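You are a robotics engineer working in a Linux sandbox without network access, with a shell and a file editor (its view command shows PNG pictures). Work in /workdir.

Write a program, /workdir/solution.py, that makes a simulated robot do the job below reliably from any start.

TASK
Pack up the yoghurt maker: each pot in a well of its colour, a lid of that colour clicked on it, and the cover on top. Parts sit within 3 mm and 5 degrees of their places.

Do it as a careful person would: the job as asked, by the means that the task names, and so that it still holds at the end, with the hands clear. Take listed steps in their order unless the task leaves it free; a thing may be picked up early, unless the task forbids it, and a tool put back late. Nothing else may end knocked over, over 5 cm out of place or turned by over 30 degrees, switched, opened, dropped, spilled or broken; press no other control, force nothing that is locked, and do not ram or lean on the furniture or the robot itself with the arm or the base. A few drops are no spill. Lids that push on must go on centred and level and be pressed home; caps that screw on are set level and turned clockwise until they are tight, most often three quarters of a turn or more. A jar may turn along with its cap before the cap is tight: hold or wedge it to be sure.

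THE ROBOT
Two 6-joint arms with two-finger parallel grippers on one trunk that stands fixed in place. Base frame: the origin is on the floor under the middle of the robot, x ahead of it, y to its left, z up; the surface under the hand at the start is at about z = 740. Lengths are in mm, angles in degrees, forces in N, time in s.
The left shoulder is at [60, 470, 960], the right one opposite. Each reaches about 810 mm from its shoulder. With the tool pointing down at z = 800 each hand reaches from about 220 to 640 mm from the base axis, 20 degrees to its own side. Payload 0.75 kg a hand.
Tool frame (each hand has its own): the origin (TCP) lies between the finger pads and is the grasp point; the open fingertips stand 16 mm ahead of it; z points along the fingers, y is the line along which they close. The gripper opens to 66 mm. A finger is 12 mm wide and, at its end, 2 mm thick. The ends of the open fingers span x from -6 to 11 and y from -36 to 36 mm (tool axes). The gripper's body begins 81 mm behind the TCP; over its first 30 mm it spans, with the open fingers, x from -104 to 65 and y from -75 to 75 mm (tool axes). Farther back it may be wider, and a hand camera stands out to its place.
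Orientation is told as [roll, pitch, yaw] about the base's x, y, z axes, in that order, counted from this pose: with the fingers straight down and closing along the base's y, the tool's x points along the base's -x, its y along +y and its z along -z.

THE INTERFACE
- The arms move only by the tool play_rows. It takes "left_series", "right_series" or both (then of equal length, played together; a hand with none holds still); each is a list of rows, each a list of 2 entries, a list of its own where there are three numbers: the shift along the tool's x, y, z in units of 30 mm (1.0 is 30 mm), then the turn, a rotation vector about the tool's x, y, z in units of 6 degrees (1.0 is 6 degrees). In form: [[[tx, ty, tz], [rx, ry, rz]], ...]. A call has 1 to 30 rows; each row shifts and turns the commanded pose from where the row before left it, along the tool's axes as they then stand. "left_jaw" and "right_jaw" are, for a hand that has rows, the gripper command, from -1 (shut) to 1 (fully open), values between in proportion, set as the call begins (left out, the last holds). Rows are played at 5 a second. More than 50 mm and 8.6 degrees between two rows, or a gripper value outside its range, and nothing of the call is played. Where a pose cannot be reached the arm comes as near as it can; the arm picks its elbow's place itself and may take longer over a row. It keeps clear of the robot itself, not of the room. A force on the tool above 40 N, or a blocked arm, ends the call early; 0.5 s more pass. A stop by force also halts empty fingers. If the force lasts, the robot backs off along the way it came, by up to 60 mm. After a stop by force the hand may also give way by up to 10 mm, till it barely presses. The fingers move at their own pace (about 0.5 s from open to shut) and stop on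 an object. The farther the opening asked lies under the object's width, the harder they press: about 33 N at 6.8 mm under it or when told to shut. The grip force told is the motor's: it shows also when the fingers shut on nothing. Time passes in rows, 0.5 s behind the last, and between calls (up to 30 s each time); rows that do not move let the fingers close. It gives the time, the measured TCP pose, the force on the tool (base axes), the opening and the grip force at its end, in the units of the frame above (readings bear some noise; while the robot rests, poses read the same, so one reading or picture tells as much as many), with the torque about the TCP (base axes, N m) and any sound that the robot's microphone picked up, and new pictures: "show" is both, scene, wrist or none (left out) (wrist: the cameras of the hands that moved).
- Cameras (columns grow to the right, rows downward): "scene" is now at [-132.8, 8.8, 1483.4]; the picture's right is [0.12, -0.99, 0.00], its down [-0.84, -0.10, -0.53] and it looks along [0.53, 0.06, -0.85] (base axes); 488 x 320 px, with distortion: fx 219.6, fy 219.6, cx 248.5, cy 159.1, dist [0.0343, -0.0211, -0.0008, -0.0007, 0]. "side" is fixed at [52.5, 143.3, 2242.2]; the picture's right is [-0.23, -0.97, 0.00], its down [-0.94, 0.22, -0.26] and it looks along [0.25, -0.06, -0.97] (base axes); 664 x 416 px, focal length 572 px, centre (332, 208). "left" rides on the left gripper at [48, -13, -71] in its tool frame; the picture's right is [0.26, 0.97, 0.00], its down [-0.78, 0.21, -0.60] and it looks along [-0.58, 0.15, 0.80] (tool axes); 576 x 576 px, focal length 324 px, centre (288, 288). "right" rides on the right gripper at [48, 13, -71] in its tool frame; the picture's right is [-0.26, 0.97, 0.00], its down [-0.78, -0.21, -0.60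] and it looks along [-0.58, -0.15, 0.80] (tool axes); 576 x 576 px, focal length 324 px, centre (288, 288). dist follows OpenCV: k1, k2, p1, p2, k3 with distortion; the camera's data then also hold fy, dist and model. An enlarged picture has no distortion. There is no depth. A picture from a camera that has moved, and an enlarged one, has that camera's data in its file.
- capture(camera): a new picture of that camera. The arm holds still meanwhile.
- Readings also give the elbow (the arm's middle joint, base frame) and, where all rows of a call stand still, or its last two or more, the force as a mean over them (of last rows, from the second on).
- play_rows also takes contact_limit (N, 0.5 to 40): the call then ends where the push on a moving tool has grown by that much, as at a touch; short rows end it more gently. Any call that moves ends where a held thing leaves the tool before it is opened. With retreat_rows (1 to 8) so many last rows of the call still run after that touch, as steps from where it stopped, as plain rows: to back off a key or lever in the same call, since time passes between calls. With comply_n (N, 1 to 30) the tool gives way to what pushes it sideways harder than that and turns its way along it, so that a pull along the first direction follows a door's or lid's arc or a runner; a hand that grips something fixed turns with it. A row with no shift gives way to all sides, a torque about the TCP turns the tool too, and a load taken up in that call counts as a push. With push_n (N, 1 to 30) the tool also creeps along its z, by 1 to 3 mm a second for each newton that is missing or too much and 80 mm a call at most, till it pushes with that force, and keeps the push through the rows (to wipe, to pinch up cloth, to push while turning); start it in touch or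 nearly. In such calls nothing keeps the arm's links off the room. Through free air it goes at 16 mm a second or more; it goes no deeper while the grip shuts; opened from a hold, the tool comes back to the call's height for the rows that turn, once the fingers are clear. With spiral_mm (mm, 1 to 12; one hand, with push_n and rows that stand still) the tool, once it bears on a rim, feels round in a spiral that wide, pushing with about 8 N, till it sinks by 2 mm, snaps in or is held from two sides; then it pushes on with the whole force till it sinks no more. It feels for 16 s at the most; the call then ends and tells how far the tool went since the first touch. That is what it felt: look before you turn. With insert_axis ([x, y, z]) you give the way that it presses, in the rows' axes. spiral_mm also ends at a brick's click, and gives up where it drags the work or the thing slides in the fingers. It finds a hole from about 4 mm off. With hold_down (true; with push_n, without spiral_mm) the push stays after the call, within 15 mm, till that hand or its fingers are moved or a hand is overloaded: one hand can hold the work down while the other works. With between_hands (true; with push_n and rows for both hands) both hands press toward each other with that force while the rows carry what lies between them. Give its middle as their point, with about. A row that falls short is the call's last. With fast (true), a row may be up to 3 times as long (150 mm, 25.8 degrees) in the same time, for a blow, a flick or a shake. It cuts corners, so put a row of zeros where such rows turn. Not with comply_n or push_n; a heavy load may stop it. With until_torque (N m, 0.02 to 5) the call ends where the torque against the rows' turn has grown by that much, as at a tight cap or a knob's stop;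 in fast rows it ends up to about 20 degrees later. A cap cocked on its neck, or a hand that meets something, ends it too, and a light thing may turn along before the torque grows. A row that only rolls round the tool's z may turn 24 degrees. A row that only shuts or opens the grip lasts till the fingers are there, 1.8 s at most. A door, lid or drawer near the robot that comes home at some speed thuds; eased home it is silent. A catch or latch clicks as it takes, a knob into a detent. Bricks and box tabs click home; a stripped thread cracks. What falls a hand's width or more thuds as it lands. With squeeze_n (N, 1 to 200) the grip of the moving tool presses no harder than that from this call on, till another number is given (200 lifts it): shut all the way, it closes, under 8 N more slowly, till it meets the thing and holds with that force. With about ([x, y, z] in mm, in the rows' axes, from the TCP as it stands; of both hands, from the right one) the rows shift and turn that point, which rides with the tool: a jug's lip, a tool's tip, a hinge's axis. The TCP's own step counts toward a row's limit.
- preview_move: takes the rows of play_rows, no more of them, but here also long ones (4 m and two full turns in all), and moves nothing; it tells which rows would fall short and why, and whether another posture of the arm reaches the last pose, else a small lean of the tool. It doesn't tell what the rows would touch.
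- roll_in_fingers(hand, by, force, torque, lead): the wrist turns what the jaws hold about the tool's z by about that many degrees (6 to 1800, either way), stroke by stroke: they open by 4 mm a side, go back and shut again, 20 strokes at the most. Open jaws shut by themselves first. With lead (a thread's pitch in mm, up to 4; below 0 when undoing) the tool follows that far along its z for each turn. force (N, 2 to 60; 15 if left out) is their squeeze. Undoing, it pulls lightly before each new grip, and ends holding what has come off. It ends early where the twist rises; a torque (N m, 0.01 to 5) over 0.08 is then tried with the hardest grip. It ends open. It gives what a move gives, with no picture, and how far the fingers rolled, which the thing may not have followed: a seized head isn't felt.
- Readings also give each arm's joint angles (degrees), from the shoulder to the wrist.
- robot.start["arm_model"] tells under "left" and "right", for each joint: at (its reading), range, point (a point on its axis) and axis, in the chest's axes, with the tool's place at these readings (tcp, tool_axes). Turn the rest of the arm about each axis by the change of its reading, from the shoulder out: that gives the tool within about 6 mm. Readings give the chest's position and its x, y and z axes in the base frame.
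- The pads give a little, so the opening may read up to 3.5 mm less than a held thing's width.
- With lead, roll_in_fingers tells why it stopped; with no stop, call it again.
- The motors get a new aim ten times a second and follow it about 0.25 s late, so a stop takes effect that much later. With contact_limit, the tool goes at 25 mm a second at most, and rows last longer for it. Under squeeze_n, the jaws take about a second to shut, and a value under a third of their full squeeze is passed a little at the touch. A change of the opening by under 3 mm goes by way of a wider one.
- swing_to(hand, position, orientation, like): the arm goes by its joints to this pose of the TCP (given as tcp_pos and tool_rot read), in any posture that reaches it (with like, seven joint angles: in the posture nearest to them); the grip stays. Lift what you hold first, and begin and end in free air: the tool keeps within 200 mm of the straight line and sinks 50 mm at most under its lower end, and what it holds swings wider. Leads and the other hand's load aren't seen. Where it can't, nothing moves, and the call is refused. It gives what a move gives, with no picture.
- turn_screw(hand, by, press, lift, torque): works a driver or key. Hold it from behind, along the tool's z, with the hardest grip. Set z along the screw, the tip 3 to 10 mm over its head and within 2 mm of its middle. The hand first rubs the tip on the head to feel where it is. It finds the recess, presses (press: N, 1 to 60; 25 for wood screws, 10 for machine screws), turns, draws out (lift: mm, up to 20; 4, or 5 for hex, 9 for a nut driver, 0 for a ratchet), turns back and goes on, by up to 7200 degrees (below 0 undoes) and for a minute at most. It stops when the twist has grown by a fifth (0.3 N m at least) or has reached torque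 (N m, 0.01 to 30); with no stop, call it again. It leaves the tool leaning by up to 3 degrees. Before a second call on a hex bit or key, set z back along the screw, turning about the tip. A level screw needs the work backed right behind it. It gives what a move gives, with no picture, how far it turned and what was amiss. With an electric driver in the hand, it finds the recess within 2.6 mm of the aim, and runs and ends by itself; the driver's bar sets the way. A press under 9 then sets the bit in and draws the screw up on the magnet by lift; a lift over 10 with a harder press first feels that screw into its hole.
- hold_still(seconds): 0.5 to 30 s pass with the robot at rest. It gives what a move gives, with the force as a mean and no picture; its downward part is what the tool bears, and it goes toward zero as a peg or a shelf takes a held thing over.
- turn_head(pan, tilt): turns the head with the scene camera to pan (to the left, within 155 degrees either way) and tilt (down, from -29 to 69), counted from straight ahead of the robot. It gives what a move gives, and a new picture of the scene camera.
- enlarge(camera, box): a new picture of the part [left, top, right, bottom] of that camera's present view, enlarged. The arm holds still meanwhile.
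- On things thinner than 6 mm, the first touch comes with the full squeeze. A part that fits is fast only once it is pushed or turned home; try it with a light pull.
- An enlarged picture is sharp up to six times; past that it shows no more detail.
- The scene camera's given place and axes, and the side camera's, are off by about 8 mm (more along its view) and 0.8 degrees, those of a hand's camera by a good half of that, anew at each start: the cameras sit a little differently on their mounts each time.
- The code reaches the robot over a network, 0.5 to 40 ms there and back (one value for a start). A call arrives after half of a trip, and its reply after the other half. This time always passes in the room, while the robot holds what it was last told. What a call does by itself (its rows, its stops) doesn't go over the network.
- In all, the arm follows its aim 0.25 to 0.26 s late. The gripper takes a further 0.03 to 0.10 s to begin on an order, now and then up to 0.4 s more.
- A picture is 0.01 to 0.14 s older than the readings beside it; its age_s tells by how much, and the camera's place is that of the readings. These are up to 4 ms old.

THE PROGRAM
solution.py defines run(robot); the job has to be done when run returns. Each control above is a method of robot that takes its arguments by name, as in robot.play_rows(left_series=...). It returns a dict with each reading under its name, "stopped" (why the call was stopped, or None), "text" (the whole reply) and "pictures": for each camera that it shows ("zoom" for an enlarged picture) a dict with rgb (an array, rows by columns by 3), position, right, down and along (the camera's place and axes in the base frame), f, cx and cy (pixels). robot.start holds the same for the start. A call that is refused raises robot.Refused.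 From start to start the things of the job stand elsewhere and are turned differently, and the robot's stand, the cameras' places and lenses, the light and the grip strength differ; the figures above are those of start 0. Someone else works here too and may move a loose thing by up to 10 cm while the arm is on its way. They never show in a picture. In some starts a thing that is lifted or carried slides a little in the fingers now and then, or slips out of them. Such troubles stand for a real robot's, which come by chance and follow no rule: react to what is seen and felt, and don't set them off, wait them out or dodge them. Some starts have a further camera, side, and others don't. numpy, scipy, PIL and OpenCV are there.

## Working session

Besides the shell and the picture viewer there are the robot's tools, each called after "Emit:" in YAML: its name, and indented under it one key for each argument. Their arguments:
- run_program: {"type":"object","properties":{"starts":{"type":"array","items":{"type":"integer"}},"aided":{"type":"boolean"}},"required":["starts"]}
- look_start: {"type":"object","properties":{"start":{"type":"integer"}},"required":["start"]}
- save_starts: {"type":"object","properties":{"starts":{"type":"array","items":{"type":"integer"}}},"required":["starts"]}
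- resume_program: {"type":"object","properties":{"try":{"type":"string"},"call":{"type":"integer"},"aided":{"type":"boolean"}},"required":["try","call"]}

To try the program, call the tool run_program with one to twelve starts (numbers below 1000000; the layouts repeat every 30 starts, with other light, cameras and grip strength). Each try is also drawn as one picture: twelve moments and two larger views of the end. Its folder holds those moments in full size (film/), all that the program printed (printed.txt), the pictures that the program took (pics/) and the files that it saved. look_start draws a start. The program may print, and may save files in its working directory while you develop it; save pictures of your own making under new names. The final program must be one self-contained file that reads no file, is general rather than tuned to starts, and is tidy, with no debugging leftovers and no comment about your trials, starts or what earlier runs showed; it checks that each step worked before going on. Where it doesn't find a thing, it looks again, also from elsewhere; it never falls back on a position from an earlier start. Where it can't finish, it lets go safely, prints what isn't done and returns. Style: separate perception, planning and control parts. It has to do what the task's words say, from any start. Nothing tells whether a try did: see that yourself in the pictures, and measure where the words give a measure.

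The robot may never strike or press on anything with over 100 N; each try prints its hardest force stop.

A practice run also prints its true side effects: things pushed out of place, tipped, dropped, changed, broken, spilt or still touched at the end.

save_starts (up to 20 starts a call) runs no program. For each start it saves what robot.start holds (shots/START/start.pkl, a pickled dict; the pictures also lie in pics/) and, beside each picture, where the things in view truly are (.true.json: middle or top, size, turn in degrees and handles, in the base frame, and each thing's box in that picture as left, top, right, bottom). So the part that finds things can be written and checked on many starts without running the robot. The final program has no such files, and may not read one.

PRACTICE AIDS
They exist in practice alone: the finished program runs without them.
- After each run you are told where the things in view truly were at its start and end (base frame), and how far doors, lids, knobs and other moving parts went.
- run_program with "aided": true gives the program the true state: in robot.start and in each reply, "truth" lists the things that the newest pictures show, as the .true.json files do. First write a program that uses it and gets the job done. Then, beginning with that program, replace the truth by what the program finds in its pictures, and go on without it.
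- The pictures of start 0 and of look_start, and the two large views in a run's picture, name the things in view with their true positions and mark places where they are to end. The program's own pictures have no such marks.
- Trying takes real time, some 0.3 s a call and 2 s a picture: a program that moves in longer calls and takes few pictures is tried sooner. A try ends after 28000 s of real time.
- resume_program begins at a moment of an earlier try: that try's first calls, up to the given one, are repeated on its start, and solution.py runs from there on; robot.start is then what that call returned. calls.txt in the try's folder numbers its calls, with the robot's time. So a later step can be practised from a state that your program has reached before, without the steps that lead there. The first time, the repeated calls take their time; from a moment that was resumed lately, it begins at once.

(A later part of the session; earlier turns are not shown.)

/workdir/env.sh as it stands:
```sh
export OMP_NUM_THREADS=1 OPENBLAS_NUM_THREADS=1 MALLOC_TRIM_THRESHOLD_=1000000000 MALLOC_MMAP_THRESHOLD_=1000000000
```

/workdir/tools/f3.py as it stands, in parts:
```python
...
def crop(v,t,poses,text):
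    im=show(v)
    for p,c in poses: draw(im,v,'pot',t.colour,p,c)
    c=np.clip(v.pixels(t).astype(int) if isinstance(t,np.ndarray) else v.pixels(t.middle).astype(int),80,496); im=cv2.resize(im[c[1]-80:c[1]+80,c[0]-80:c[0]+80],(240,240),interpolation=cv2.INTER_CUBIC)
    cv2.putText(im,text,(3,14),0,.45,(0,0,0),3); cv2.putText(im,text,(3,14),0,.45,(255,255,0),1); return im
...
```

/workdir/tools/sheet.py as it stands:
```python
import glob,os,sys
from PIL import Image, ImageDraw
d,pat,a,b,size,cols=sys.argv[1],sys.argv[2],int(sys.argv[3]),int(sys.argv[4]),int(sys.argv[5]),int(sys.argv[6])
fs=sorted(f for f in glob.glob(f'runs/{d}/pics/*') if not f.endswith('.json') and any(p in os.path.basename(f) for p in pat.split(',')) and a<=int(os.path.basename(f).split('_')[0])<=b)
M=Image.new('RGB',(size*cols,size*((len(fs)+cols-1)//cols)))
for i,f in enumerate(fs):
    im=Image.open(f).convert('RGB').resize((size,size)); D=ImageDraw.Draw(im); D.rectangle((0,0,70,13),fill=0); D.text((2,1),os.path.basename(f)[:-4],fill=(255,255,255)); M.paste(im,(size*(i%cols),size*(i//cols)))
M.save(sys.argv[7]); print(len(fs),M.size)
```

View /workdir/views/f218.png

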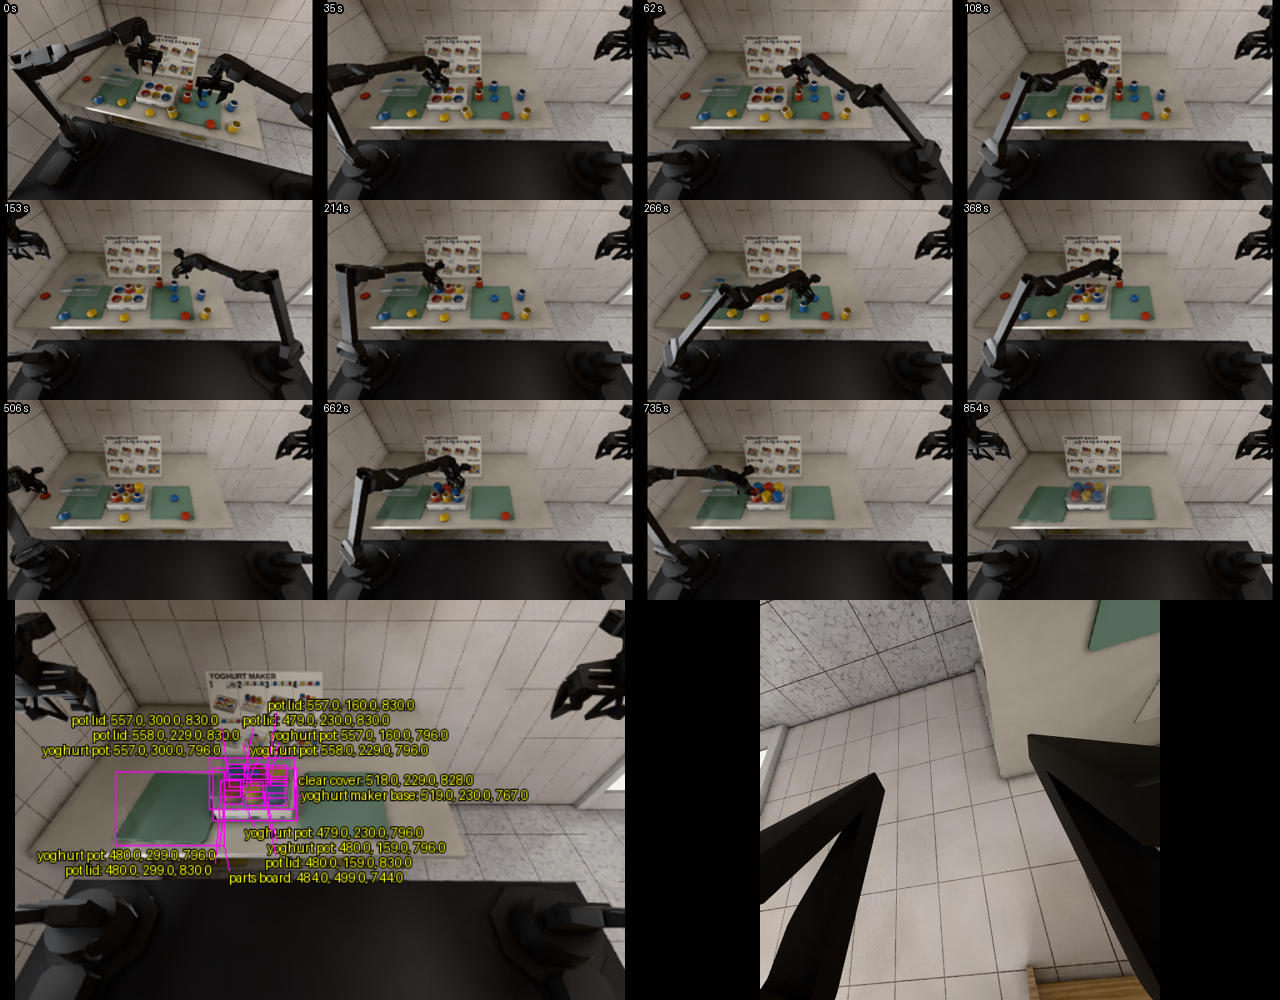

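Emit:
run_program:
  starts: [226,227,228,229,230,231,232,233,234,235,236,237]

```text
start 226: the program ran to its end; ended at 707 s after 430 calls; force stops 0; side effects: none; picture: runs/052_start226/film.png
truly, at the start (base frame, mm): yoghurt maker base middle [495.0, 253.0, 767.0], turned -176.0 degrees; yoghurt pot middle [314.0, 169.0, 774.0], turned 138.0 degrees; yoghurt pot middle [614.0, -83.0, 779.0], turned -106.0 degrees; yoghurt pot middle [503.0, 78.0, 782.0], turned 121.0 degrees; yoghurt pot middle [625.0, 59.0, 774.0], turned -135.0 degrees; yoghurt pot middle [525.0, -209.0, 780.0], turned 154.0 degrees; yoghurt pot middle [514.0, -89.0, 782.0], turned 96.0 degrees; clear cover middle [526.0, 512.0, 790.0], turned 72.0 degrees; pot lid middle [338.0, 440.0, 756.0], turned 141.0 degrees; pot lid middle [307.0, 16.0, 756.0], turned 91.0 degrees; pot lid middle [299.0, 627.0, 756.0], turned 87.0 degrees; pot lid middle [404.0, 34.0, 756.0], turned 145.0 degrees; pot lid middle [371.0, -294.0, 748.0], turned -12.0 degrees; pot lid middle [310.0, 325.0, 748.0], turned -79.0 degrees; parts board middle [445.0, -57.0, 744.0], turned -89.0 degrees; parts board middle [434.0, 522.0, 744.0], turned -91.0 degrees
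truly, at the end (base frame, mm): yoghurt maker base middle [495.0, 253.0, 767.0], turned -176.0 degrees; yoghurt pot middle [561.0, 297.0, 796.0], turned 140.0 degrees; yoghurt pot middle [428.0, 209.0, 796.0], turned -44.0 degrees; yoghurt pot middle [568.0, 219.0, 796.0], turned 136.0 degrees; yoghurt pot middle [422.0, 287.0, 796.0], turned -43.0 degrees; yoghurt pot middle [499.0, 214.0, 796.0], turned 99.0 degrees; yoghurt pot middle [491.0, 292.0, 796.0], turned -153.0 degrees; clear cover middle [494.0, 253.0, 828.0], turned 4.0 degrees; pot lid middle [561.0, 297.0, 830.0], turned 107.0 degrees; pot lid middle [491.0, 292.0, 830.0], turned 131.0 degrees; pot lid middle [422.0, 287.0, 830.0], turned 56.0 degrees; pot lid middle [568.0, 219.0, 830.0], turned 161.0 degrees; pot lid middle [499.0, 214.0, 830.0], turned 3.0 degrees; pot lid middle [428.0, 209.0, 830.0], turned -134.0 degrees; parts board middle [434.0, 522.0, 744.0], turned -91.0 degrees
The yoghurt maker is packed.

start 227: the program ran to its end; ended at 814 s after 477 calls; force stops 0; side effects: none; picture: runs/052_start227/film.png
truly, at the start (base frame, mm): yoghurt maker base middle [469.0, 80.0, 767.0], turned -90.0 degrees; yoghurt pot middle [521.0, -421.0, 774.0], turned -159.0 degrees; yoghurt pot middle [700.0, -361.0, 774.0], turned 82.0 degrees; yoghurt pot middle [303.0, 65.0, 774.0], turned -73.0 degrees; yoghurt pot middle [455.0, -209.0, 782.0], turned 26.0 degrees; yoghurt pot middle [572.0, -219.0, 782.0], turned 42.0 degrees; yoghurt pot middle [618.0, -69.0, 774.0], turned -103.0 degrees; clear cover middle [540.0, 440.0, 788.0], turned -71.0 degrees; pot lid middle [307.0, 371.0, 756.0], turned 22.0 degrees; pot lid middle [333.0, -152.0, 756.0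], turned -178.0 degrees; pot lid middle [363.0, 460.0, 756.0], turned 160.0 degrees; pot lid middle [372.0, -464.0, 748.0], turned -9.0 degrees; pot lid middle [312.0, -273.0, 756.0], turned -156.0 degrees; pot lid middle [311.0, 253.0, 756.0], turned 150.0 degrees; parts board middle [449.0, -210.0, 744.0], turned -90.0 degrees; parts board middle [435.0, 366.0, 744.0], turned -91.0 degrees
truly, at the end (base frame, mm): yoghurt maker base middle [469.0, 80.0, 767.0], turned -90.0 degrees; yoghurt pot middle [430.0, 150.0, 796.0], turned -93.0 degrees; yoghurt pot middle [508.0, 9.0, 796.0], turned 131.0 degrees; yoghurt pot middle [431.0, 10.0, 796.0], turned -66.0 degrees; yoghurt pot middle [508.0, 151.0, 796.0], turned 32.0 degrees; yoghurt pot middle [508.0, 81.0, 796.0], turned 68.0 degrees; yoghurt pot middle [430.0, 81.0, 796.0], turned -72.0 degrees; clear cover middle [468.0, 81.0, 828.0], turned -90.0 degrees; pot lid middle [508.0, 81.0, 830.0], turned 104.0 degrees; pot lid middle [508.0, 9.0, 830.0], turned -156.0 degrees; pot lid middle [431.0, 10.0, 830.0], turned 109.0 degrees; pot lid middle [508.0, 151.0, 830.0], turned 38.0 degrees; pot lid middle [430.0, 150.0, 830.0], turned -72.0 degrees; pot lid middle [430.0, 81.0, 830.0], turned 145.0 degrees; parts board middle [435.0, 366.0, 744.0], turned -91.0 degrees
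The yoghurt maker is packed.

start 228: the program ran to its end; ended at 806 s after 474 calls; force stops 0; side effects: none; picture: runs/052_start228/film.png
truly, at the start (base frame, mm): yoghurt maker base middle [519.0, 230.0, 767.0], turned -90.0 degrees; yoghurt pot middle [624.0, 21.0, 782.0], turned -172.0 degrees; yoghurt pot middle [638.0, -60.0, 780.0], turned -4.0 degrees; yoghurt pot middle [665.0, 155.0, 774.0], turned 107.0 degrees; yoghurt pot middle [642.0, -193.0, 779.0], turned 119.0 degrees; yoghurt pot middle [348.0, 180.0, 774.0], turned 82.0 degrees; yoghurt pot middle [524.0, -6.0, 782.0], turned 112.0 degrees; clear cover middle [580.0, 612.0, 789.0], turned 19.0 degrees; pot lid middle [374.0, 518.0, 756.0], turned 145.0 degrees; pot lid middle [356.0, 88.0, 754.0], turned -121.0 degrees; pot lid middle [398.0, 421.0, 756.0], turned -139.0 degrees; pot lid middle [409.0, -62.0, 756.0], turned -26.0 degrees; pot lid middle [381.0, -202.0, 754.0], turned 101.0 degrees; pot lid middle [668.0, 265.0, 748.0], turned -102.0 degrees; parts board middle [481.0, -50.0, 744.0], turned -91.0 degrees; parts board middle [505.0, 518.0, 744.0], turned -89.0 degrees
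truly, at the end (base frame, mm): yoghurt maker base middle [519.0, 230.0, 767.0], turned -90.0 degrees; yoghurt pot middle [479.0, 300.0, 796.0], turned 133.0 degrees; yoghurt pot middle [479.0, 230.0, 796.0], turned 93.0 degrees; yoghurt pot middle [557.0, 300.0, 796.0], turned 105.0 degrees; yoghurt pot middle [480.0, 161.0, 796.0], turned -139.0 degrees; yoghurt pot middle [558.0, 229.0, 796.0], turned 82.0 degrees; yoghurt pot middle [557.0, 160.0, 796.0], turned 125.0 degrees; clear cover middle [518.0, 230.0, 828.0], turned -90.0 degrees; pot lid middle [558.0, 229.0, 830.0], turned 101.0 degrees; pot lid middle [557.0, 160.0, 830.0], turned -109.0 degrees; pot lid middle [557.0, 300.0, 830.0], turned -154.0 degrees; pot lid middle [480.0, 161.0, 830.0], turned -6.0 degrees; pot lid middle [479.0, 300.0, 830.0], turned 26.0 degrees; pot lid middle [479.0, 230.0, 830.0], turned -113.0 degrees
Setback: the blue lid does not sit in its place.
Setback: the blue lid is not where it was.
Setback: the blue lid is not where it was.
The yoghurt maker is packed.

start 229: the program ran to its end; ended at 762 s after 458 calls; force stops 0; side effects: none; picture: runs/052_start229/film.png
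truly, at the start (base frame, mm): yoghurt maker base middle [470.0, 77.0, 767.0], turned -91.0 degrees; yoghurt pot middle [397.0, -513.0, 774.0], turned -139.0 degrees; yoghurt pot middle [620.0, 108.0, 774.0], turned -36.0 degrees; yoghurt pot middle [419.0, -148.0, 782.0], turned 175.0 degrees; yoghurt pot middle [519.0, -453.0, 774.0], turned 10.0 degrees; yoghurt pot middle [635.0, -77.0, 774.0], turned -173.0 degrees; yoghurt pot middle [726.0, -262.0, 774.0], turned -36.0 degrees; clear cover middle [516.0, 356.0, 790.0], turned -72.0 degrees; pot lid middle [331.0, 383.0, 756.0], turned 68.0 degrees; pot lid middle [334.0, -133.0, 756.0], turned 5.0 degrees; pot lid middle [380.0, 633.0, 748.0], turned -19.0 degrees; pot lid middle [346.0, -221.0, 756.0], turned 1.0 degrees; pot lid middle [504.0, -124.0, 756.0], turned -145.0 degrees; pot lid middle [308.0, 238.0, 753.0], turned 14.0 degrees; parts board middle [449.0, -210.0, 744.0], turned -90.0 degrees; parts board middle [447.0, 370.0, 744.0], turned -92.0 degrees
truly, at the end (base frame, mm): yoghurt maker base middle [470.0, 77.0, 767.0], turned -91.0 degrees; yoghurt pot middle [433.0, 148.0, 796.0], turned -84.0 degrees; yoghurt pot middle [507.0, 6.0, 796.0], turned -47.0 degrees; yoghurt pot middle [430.0, 8.0, 796.0], turned -172.0 degrees; yoghurt pot middle [510.0, 146.0, 796.0], turned 53.0 degrees; yoghurt pot middle [508.0, 76.0, 796.0], turned -157.0 degrees; yoghurt pot middle [431.0, 78.0, 796.0], turned 4.0 degrees; clear cover middle [469.0, 78.0, 828.0], turned -91.0 degrees; pot lid middle [508.0, 76.0, 830.0], turned 106.0 degrees; pot lid middle [507.0, 6.0, 830.0], turned 25.0 degrees; pot lid middle [510.0, 146.0, 830.0], turned -30.0 degrees; pot lid middle [430.0, 8.0, 830.0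], turned 36.0 degrees; pot lid middle [433.0, 148.0, 830.0], turned 153.0 degrees; pot lid middle [431.0, 78.0, 830.0], turned 51.0 degrees
Setback: the red lid does not go into its place.
The yoghurt maker is packed.

start 230: the program ran to its end; ended at 849 s after 504 calls; force stops 0; side effects: none; picture: runs/052_start230/film.png
truly, at the start (base frame, mm): yoghurt maker base middle [456.0, 232.0, 767.0], turned -84.0 degrees; yoghurt pot middle [718.0, -151.0, 774.0], turned -73.0 degrees; yoghurt pot middle [472.0, 20.0, 782.0], turned 150.0 degrees; yoghurt pot middle [613.0, 45.0, 779.0], turned 79.0 degrees; yoghurt pot middle [459.0, -113.0, 782.0], turned -64.0 degrees; yoghurt pot middle [690.0, -65.0, 774.0], turned 73.0 degrees; yoghurt pot middle [623.0, 178.0, 774.0], turned -161.0 degrees; clear cover middle [513.0, 567.0, 790.0], turned -112.0 degrees; pot lid middle [344.0, 520.0, 756.0], turned -90.0 degrees; pot lid middle [345.0, -8.0, 756.0], turned -178.0 degrees; pot lid middle [312.0, 618.0, 756.0], turned 165.0 degrees; pot lid middle [343.0, -223.0, 752.0], turned 174.0 degrees; pot lid middle [485.0, -232.0, 748.0], turned -152.0 degrees; pot lid middle [344.0, 428.0, 756.0], turned -90.0 degrees; parts board middle [449.0, -60.0, 744.0], turned -90.0 degrees; parts board middle [449.0, 520.0, 744.0], turned -90.0 degrees
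truly, at the end (base frame, mm): yoghurt maker base middle [456.0, 232.0, 767.0], turned -84.0 degrees; yoghurt pot middle [494.0, 236.0, 796.0], turned -80.0 degrees; yoghurt pot middle [502.0, 167.0, 796.0], turned 164.0 degrees; yoghurt pot middle [487.0, 305.0, 796.0], turned 124.0 degrees; yoghurt pot middle [424.0, 158.0, 796.0], turned -18.0 degrees; yoghurt pot middle [409.0, 298.0, 796.0], turned 162.0 degrees; yoghurt pot middle [417.0, 228.0, 796.0], turned -157.0 degrees; clear cover middle [455.0, 232.0, 828.0], turned -84.0 degrees; pot lid middle [494.0, 236.0, 830.0], turned -110.0 degrees; pot lid middle [502.0, 167.0, 830.0], turned -153.0 degrees; pot lid middle [424.0, 158.0, 830.0], turned 114.0 degrees; pot lid middle [487.0, 305.0, 830.0], turned -100.0 degrees; pot lid middle [409.0, 298.0, 830.0], turned -128.0 degrees; pot lid middle [417.0, 228.0, 830.0], turned -137.0 degrees; parts board middle [449.0, 520.0, 744.0], turned -90.0 degrees
Setback: the red pot is not where it was.
Setback: the left hand has come down on something.
Setback: the left hand has come down on something.
The yoghurt maker is packed.

start 231: the program ran to its end; ended at 853 s after 506 calls; force stops 0; side effects: none; picture: runs/052_start231/film.png
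truly, at the start (base frame, mm): yoghurt maker base middle [519.0, 130.0, 767.0], turned -90.0 degrees; yoghurt pot middle [499.0, -252.0, 782.0], turned -90.0 degrees; yoghurt pot middle [762.0, -261.0, 774.0], turned 66.0 degrees; yoghurt pot middle [599.0, -382.0, 774.0], turned -43.0 degrees; yoghurt pot middle [594.0, -252.0, 782.0], turned -90.0 degrees; yoghurt pot middle [368.0, -115.0, 782.0], turned 165.0 degrees; yoghurt pot middle [687.0, -160.0, 774.0], turned 61.0 degrees; clear cover middle [550.0, 412.0, 790.0], turned -91.0 degrees; pot lid middle [403.0, 316.0, 756.0], turned 82.0 degrees; pot lid middle [492.0, -85.0, 756.0], turned -174.0 degrees; pot lid middle [397.0, 480.0, 756.0], turned -178.0 degrees; pot lid middle [531.0, -163.0, 756.0], turned 175.0 degrees; pot lid middle [381.0, -316.0, 753.0], turned 175.0 degrees; pot lid middle [365.0, 93.0, 748.0], turned -65.0 degrees; parts board middle [499.0, -160.0, 744.0], turned -90.0 degrees; parts board middle [502.0, 412.0, 744.0], turned -91.0 degrees
truly, at the end (base frame, mm): yoghurt maker base middle [519.0, 130.0, 767.0], turned -90.0 degrees; yoghurt pot middle [480.0, 201.0, 796.0], turned -51.0 degrees; yoghurt pot middle [480.0, 130.0, 796.0], turned 74.0 degrees; yoghurt pot middle [558.0, 201.0, 796.0], turned -92.0 degrees; yoghurt pot middle [479.0, 60.0, 796.0], turned -83.0 degrees; yoghurt pot middle [557.0, 130.0, 796.0], turned -170.0 degrees; yoghurt pot middle [559.0, 61.0, 796.0], turned 89.0 degrees; clear cover middle [519.0, 130.0, 828.0], turned -90.0 degrees; pot lid middle [557.0, 130.0, 830.0], turned 72.0 degrees; pot lid middle [480.0, 130.0, 830.0], turned -147.0 degrees; pot lid middle [479.0, 60.0, 830.0], turned 136.0 degrees; pot lid middle [558.0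, 201.0, 830.0], turned -129.0 degrees; pot lid middle [480.0, 201.0, 830.0], turned 165.0 degrees; pot lid middle [559.0, 61.0, 830.0], turned -74.0 degrees
The yoghurt maker is packed.

start 232: the program ran to its end; ended at 810 s after 467 calls; force stops 0; side effects: none; picture: runs/052_start232/film.png
truly, at the start (base frame, mm): yoghurt maker base middle [469.0, 180.0, 767.0], turned -90.0 degrees; yoghurt pot middle [698.0, -166.0, 774.0], turned -41.0 degrees; yoghurt pot middle [638.0, 0.0, 774.0], turned -93.0 degrees; yoghurt pot middle [444.0, -82.0, 782.0], turned 180.0 degrees; yoghurt pot middle [616.0, -364.0, 774.0], turned 119.0 degrees; yoghurt pot middle [616.0, 133.0, 774.0], turned 162.0 degrees; yoghurt pot middle [423.0, -332.0, 774.0], turned 12.0 degrees; clear cover middle [555.0, 549.0, 788.0], turned 6.0 degrees; pot lid middle [316.0, 523.0, 756.0], turned 159.0 degrees; pot lid middle [329.0, -94.0, 756.0], turned -118.0 degrees; pot lid middle [344.0, 708.0, 748.0], turned 137.0 degrees; pot lid middle [317.0, 207.0, 748.0], turned 83.0 degrees; pot lid middle [593.0, -91.0, 755.0], turned -21.0 degrees; pot lid middle [319.0, 295.0, 748.0], turned -50.0 degrees; parts board middle [443.0, -105.0, 744.0], turned -89.0 degrees
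truly, at the end (base frame, mm): yoghurt maker base middle [469.0, 180.0, 767.0], turned -90.0 degrees; yoghurt pot middle [430.0, 251.0, 796.0], turned -33.0 degrees; yoghurt pot middle [431.0, 180.0, 796.0], turned 12.0 degrees; yoghurt pot middle [430.0, 110.0, 796.0], turned -170.0 degrees; yoghurt pot middle [509.0, 250.0, 796.0], turned 148.0 degrees; yoghurt pot middle [509.0, 180.0, 796.0], turned 161.0 degrees; yoghurt pot middle [509.0, 110.0, 796.0], turned 63.0 degrees; clear cover middle [469.0, 181.0, 828.0], turned -90.0 degrees; pot lid middle [509.0, 180.0, 830.0], turned 93.0 degrees; pot lid middle [509.0, 110.0, 830.0], turned -103.0 degrees; pot lid middle [509.0, 250.0, 830.0], turned 100.0 degrees; pot lid middle [430.0, 110.0, 830.0], turned 64.0 degrees; pot lid middle [430.0, 251.0, 830.0], turned 114.0 degrees; pot lid middle [431.0, 180.0, 830.0], turned -35.0 degrees; parts board middle [449.0, 470.0, 744.0], turned -90.0 degrees
Setback: the left arm was stopped: stopped in row 16 (left hand): the held thing left the tool; the commanded pose is now the measured one.
The yoghurt maker is packed.

start 233: the program ran to its end; ended at 680 s after 401 calls; force stops 0; side effects: none; picture: runs/052_start233/film.png
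truly, at the start (base frame, mm): yoghurt maker base middle [469.0, 280.0, 767.0], turned -90.0 degrees; yoghurt pot middle [364.0, 6.0, 782.0], turned 132.0 degrees; yoghurt pot middle [361.0, -206.0, 774.0], turned -44.0 degrees; yoghurt pot middle [624.0, 306.0, 774.0], turned 111.0 degrees; yoghurt pot middle [374.0, 103.0, 782.0], turned -105.0 degrees; yoghurt pot middle [580.0, 100.0, 782.0], turned -91.0 degrees; yoghurt pot middle [324.0, -92.0, 782.0], turned 118.0 degrees; clear cover middle [511.0, 662.0, 790.0], turned 112.0 degrees; pot lid middle [334.0, 581.0, 756.0], turned -106.0 degrees; pot lid middle [457.0, 102.0, 756.0], turned 19.0 degrees; pot lid middle [335.0, 725.0, 753.0], turned -91.0 degrees; pot lid middle [456.0, 16.0, 756.0], turned 78.0 degrees; pot lid middle [556.0, -180.0, 752.0], turned 90.0 degrees; pot lid middle [531.0, 447.0, 756.0], turned -99.0 degrees; parts board middle [444.0, -11.0, 744.0], turned -93.0 degrees; parts board middle [449.0, 570.0, 744.0], turned -90.0 degrees
truly, at the end (base frame, mm): yoghurt maker base middle [469.0, 280.0, 767.0], turned -90.0 degrees; yoghurt pot middle [508.0, 280.0, 796.0], turned 145.0 degrees; yoghurt pot middle [430.0, 280.0, 796.0], turned -32.0 degrees; yoghurt pot middle [430.0, 209.0, 796.0], turned -138.0 degrees; yoghurt pot middle [507.0, 350.0, 796.0], turned -89.0 degrees; yoghurt pot middle [430.0, 350.0, 796.0], turned -113.0 degrees; yoghurt pot middle [508.0, 211.0, 796.0], turned 152.0 degrees; clear cover middle [468.0, 280.0, 828.0], turned -90.0 degrees; pot lid middle [508.0, 280.0, 830.0], turned -162.0 degrees; pot lid middle [508.0, 211.0, 830.0], turned 70.0 degrees; pot lid middle [430.0, 209.0, 830.0], turned -157.0 degrees; pot lid middle [507.0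, 350.0, 830.0], turned 92.0 degrees; pot lid middle [430.0, 350.0, 830.0], turned 141.0 degrees; pot lid middle [430.0, 280.0, 830.0], turned -63.0 degrees
The yoghurt maker is packed.

start 234: the program ran to its end; ended at 855 s after 496 calls; force stops 0; side effects: none; picture: runs/052_start234/film.png
truly, at the start (base frame, mm): yoghurt maker base middle [517.0, 180.0, 767.0], turned -96.0 degrees; yoghurt pot middle [621.0, -176.0, 778.0], turned 177.0 degrees; yoghurt pot middle [702.0, -248.0, 774.0], turned 149.0 degrees; yoghurt pot middle [320.0, 96.0, 774.0], turned 155.0 degrees; yoghurt pot middle [404.0, -340.0, 774.0], turned -113.0 degrees; yoghurt pot middle [467.0, -126.0, 782.0], turned -74.0 degrees; yoghurt pot middle [361.0, -5.0, 782.0], turned 123.0 degrees; clear cover middle [572.0, 515.0, 790.0], turned 8.0 degrees; pot lid middle [339.0, 360.0, 756.0], turned 46.0 degrees; pot lid middle [565.0, -95.0, 756.0], turned -100.0 degrees; pot lid middle [388.0, 603.0, 756.0], turned -99.0 degrees; pot lid middle [320.0, -211.0, 756.0], turned -14.0 degrees; pot lid middle [596.0, -281.0, 748.0], turned 94.0 degrees; pot lid middle [338.0, 271.0, 748.0], turned -11.0 degrees; parts board middle [449.0, -110.0, 744.0], turned -90.0 degrees; parts board middle [449.0, 470.0, 744.0], turned -90.0 degrees
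truly, at the end (base frame, mm): yoghurt maker base middle [517.0, 180.0, 767.0], turned -96.0 degrees; yoghurt pot middle [556.0, 176.0, 796.0], turned -139.0 degrees; yoghurt pot middle [478.0, 184.0, 796.0], turned -171.0 degrees; yoghurt pot middle [563.0, 246.0, 796.0], turned 153.0 degrees; yoghurt pot middle [472.0, 114.0, 796.0], turned 29.0 degrees; yoghurt pot middle [485.0, 253.0, 796.0], turned -70.0 degrees; yoghurt pot middle [550.0, 106.0, 796.0], turned 144.0 degrees; clear cover middle [516.0, 181.0, 828.0], turned -96.0 degrees; pot lid middle [556.0, 176.0, 830.0], turned 77.0 degrees; pot lid middle [478.0, 184.0, 830.0], turned -69.0 degrees; pot lid middle [563.0, 246.0, 830.0], turned -157.0 degrees; pot lid middle [472.0, 114.0, 830.0], turned 23.0 degrees; pot lid middle [485.0, 253.0, 830.0], turned 68.0 degrees; pot lid middle [550.0, 106.0, 830.0], turned 50.0 degrees; parts board middle [449.0, 470.0, 744.0], turned -90.0 degrees
The yoghurt maker is packed.

start 235: the program ran to its end; ended at 647 s after 379 calls; force stops 0; side effects: none; picture: runs/052_start235/film.png
truly, at the start (base frame, mm): yoghurt maker base middle [412.0, 81.0, 767.0], turned 90.0 degrees; yoghurt pot middle [378.0, -440.0, 774.0], turned -83.0 degrees; yoghurt pot middle [520.0, -296.0, 782.0], turned -78.0 degrees; yoghurt pot middle [560.0, 75.0, 774.0], turned 3.0 degrees; yoghurt pot middle [611.0, -457.0, 774.0], turned 150.0 degrees; yoghurt pot middle [581.0, -2.0, 774.0], turned -12.0 degrees; yoghurt pot middle [700.0, -233.0, 774.0], turned 133.0 degrees; clear cover middle [550.0, 366.0, 790.0], turned -86.0 degrees; pot lid middle [314.0, 351.0, 756.0], turned 95.0 degrees; pot lid middle [422.0, -206.0, 756.0],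 turned 109.0 degrees; pot lid middle [456.0, 571.0, 748.0], turned 178.0 degrees; pot lid middle [343.0, -110.0, 756.0], turned 120.0 degrees; pot lid middle [328.0, -223.0, 756.0], turned -171.0 degrees; pot lid middle [602.0, 160.0, 748.0], turned -164.0 degrees; parts board middle [426.0, -204.0, 744.0], turned -89.0 degrees; parts board middle [441.0, 363.0, 744.0], turned -88.0 degrees
truly, at the end (base frame, mm): yoghurt maker base middle [412.0, 81.0, 767.0], turned 90.0 degrees; yoghurt pot middle [451.0, 11.0, 796.0], turned 15.0 degrees; yoghurt pot middle [373.0, 151.0, 796.0], turned 32.0 degrees; yoghurt pot middle [372.0, 10.0, 796.0], turned -25.0 degrees; yoghurt pot middle [450.0, 151.0, 796.0], turned 178.0 degrees; yoghurt pot middle [372.0, 81.0, 796.0], turned -15.0 degrees; yoghurt pot middle [451.0, 81.0, 796.0], turned 178.0 degrees; clear cover middle [411.0, 81.0, 828.0], turned -90.0 degrees; pot lid middle [372.0, 81.0, 830.0], turned 74.0 degrees; pot lid middle [373.0, 151.0, 830.0], turned -124.0 degrees; pot lid middle [450.0, 151.0, 830.0], turned 165.0 degrees; pot lid middle [372.0, 10.0, 830.0], turned 126.0 degrees; pot lid middle [451.0, 11.0, 830.0], turned -113.0 degrees; pot lid middle [451.0, 81.0, 830.0], turned 150.0 degrees
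Setback: the left hand has come down on something.
The yoghurt maker is packed.

start 236: the program ran to its end; ended at 682 s after 399 calls; force stops 0; side effects: none; picture: runs/052_start236/film.png
truly, at the start (base frame, mm): yoghurt maker base middle [392.0, 133.0, 767.0], turned 92.0 degrees; yoghurt pot middle [530.0, -390.0, 774.0], turned 16.0 degrees; yoghurt pot middle [537.0, -190.0, 782.0], turned 161.0 degrees; yoghurt pot middle [556.0, 107.0, 774.0], turned 66.0 degrees; yoghurt pot middle [428.0, -136.0, 782.0], turned 128.0 degrees; yoghurt pot middle [674.0, -174.0, 774.0], turned -153.0 degrees; yoghurt pot middle [433.0, -306.0, 780.0], turned -58.0 degrees; clear cover middle [495.0, 492.0, 790.0], turned -84.0 degrees; pot lid middle [344.0, 420.0, 756.0], turned -90.0 degrees; pot lid middle [542.0, 231.0, 748.0], turned 89.0 degrees; pot lid middle [317.0, 521.0, 756.0], turned 159.0 degrees; pot lid middle [511.0, -49.0, 756.0], turned -108.0 degrees; pot lid middle [363.0, -406.0, 748.0], turned 143.0 degrees; pot lid middle [344.0, 328.0, 756.0], turned -90.0 degrees; parts board middle [441.0, -154.0, 744.0], turned -91.0 degrees; parts board middle [449.0, 420.0, 744.0], turned -90.0 degrees
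truly, at the end (base frame, mm): yoghurt maker base middle [392.0, 133.0, 767.0], turned 92.0 degrees; yoghurt pot middle [353.0, 132.0, 796.0], turned 89.0 degrees; yoghurt pot middle [430.0, 135.0, 796.0], turned -164.0 degrees; yoghurt pot middle [427.0, 204.0, 796.0], turned 66.0 degrees; yoghurt pot middle [356.0, 62.0, 796.0], turned 147.0 degrees; yoghurt pot middle [433.0, 65.0, 796.0], turned -125.0 degrees; yoghurt pot middle [350.0, 202.0, 796.0], turned -19.0 degrees; clear cover middle [391.0, 134.0, 828.0], turned -88.0 degrees; pot lid middle [433.0, 65.0, 830.0], turned -137.0 degrees; pot lid middle [350.0, 202.0, 830.0], turned 93.0 degrees; pot lid middle [356.0, 62.0, 830.0], turned 125.0 degrees; pot lid middle [427.0, 204.0, 830.0], turned -93.0 degrees; pot lid middle [353.0, 132.0, 830.0], turned 2.0 degrees; pot lid middle [430.0, 135.0, 830.0], turned -105.0 degrees; parts board middle [449.0, 420.0, 744.0], turned -90.0 degrees
The yoghurt maker is packed.

start 237: the program ran to its end; ended at 704 s after 417 calls; force stops 0; side effects: none; picture: runs/052_start237/film.png
truly, at the start (base frame, mm): yoghurt maker base middle [351.0, 161.0, 767.0], turned 3.0 degrees; yoghurt pot middle [545.0, 13.0, 774.0], turned 42.0 degrees; yoghurt pot middle [483.0, -286.0, 782.0], turned -88.0 degrees; yoghurt pot middle [562.0, 135.0, 774.0], turned 86.0 degrees; yoghurt pot middle [383.0, -249.0, 782.0], turned -1.0 degrees; yoghurt pot middle [627.0, -294.0, 774.0], turned 109.0 degrees; yoghurt pot middle [673.0, -188.0, 774.0], turned -77.0 degrees; clear cover middle [447.0, 420.0, 790.0], turned -90.0 degrees; pot lid middle [547.0, 229.0, 748.0], turned -141.0 degrees; pot lid middle [325.0, -152.0, 756.0], turned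 62.0 degrees; pot lid middle [294.0, 512.0, 756.0], turned -90.0 degrees; pot lid middle [445.0, -449.0, 748.0], turned 74.0 degrees; pot lid middle [444.0, -60.0, 756.0], turned -93.0 degrees; pot lid middle [278.0, 629.0, 748.0], turned 95.0 degrees; parts board middle [383.0, -147.0, 744.0], turned -93.0 degrees
truly, at the end (base frame, mm): yoghurt maker base middle [351.0, 161.0, 767.0], turned 3.0 degrees; yoghurt pot middle [349.0, 199.0, 796.0], turned 75.0 degrees; yoghurt pot middle [352.0, 122.0, 796.0], turned -48.0 degrees; yoghurt pot middle [423.0, 126.0, 796.0], turned 77.0 degrees; yoghurt pot middle [280.0, 197.0, 796.0], turned 29.0 degrees; yoghurt pot middle [283.0, 119.0, 796.0], turned 137.0 degrees; yoghurt pot middle [419.0, 203.0, 796.0], turned -22.0 degrees; clear cover middle [351.0, 161.0, 828.0], turned 3.0 degrees; pot lid middle [283.0, 119.0, 830.0], turned -142.0 degrees; pot lid middle [419.0, 203.0, 830.0], turned 103.0 degrees; pot lid middle [423.0, 126.0, 830.0], turned -136.0 degrees; pot lid middle [280.0, 197.0, 830.0], turned 29.0 degrees; pot lid middle [349.0, 199.0, 830.0], turned -81.0 degrees; pot lid middle [352.0, 122.0, 830.0], turned 59.0 degrees; parts board middle [401.0, 417.0, 744.0], turned -90.0 degrees
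The yoghurt maker is packed.
```

```bash
cd /workdir; . ./env.sh; python - <<'E'
import glob,os
from PIL import Image, ImageDraw
for tag in ('051','052'):
    M=Image.new('RGB',(330*6,250*4)); i=0
    for d in sorted(glob.glob(f'runs/{tag}_*')):
        fs=sorted(f for f in glob.glob(d+'/pics/*') if f.endswith(('left.png','right.png')))
        k=-13 if d.endswith('218') else -7
        for f in fs[k:k+2]:
            im=Image.open(f).convert('RGB').crop((50,0,530,364)).resize((330,250),Image.LANCZOS); D=ImageDraw.Draw(im); D.rectangle((0,238,90,250),fill=0); D.text((2,238),d[-3:]+' '+os.path.basename(f)[:-4],fill=(255,255,255)); M.paste(im,(330*(i%6),250*(i//6))); i+=1
    M.save(f'views/col{tag}.png')
E
python tools/sheet.py 052_start228 left,right 270 999 150 13 views/s228.png; python tools/sheet.py 052_start232 left 40 999 150 13 views/s232.png
```

```text
54 (1950, 750)
72 (1950, 900)
```

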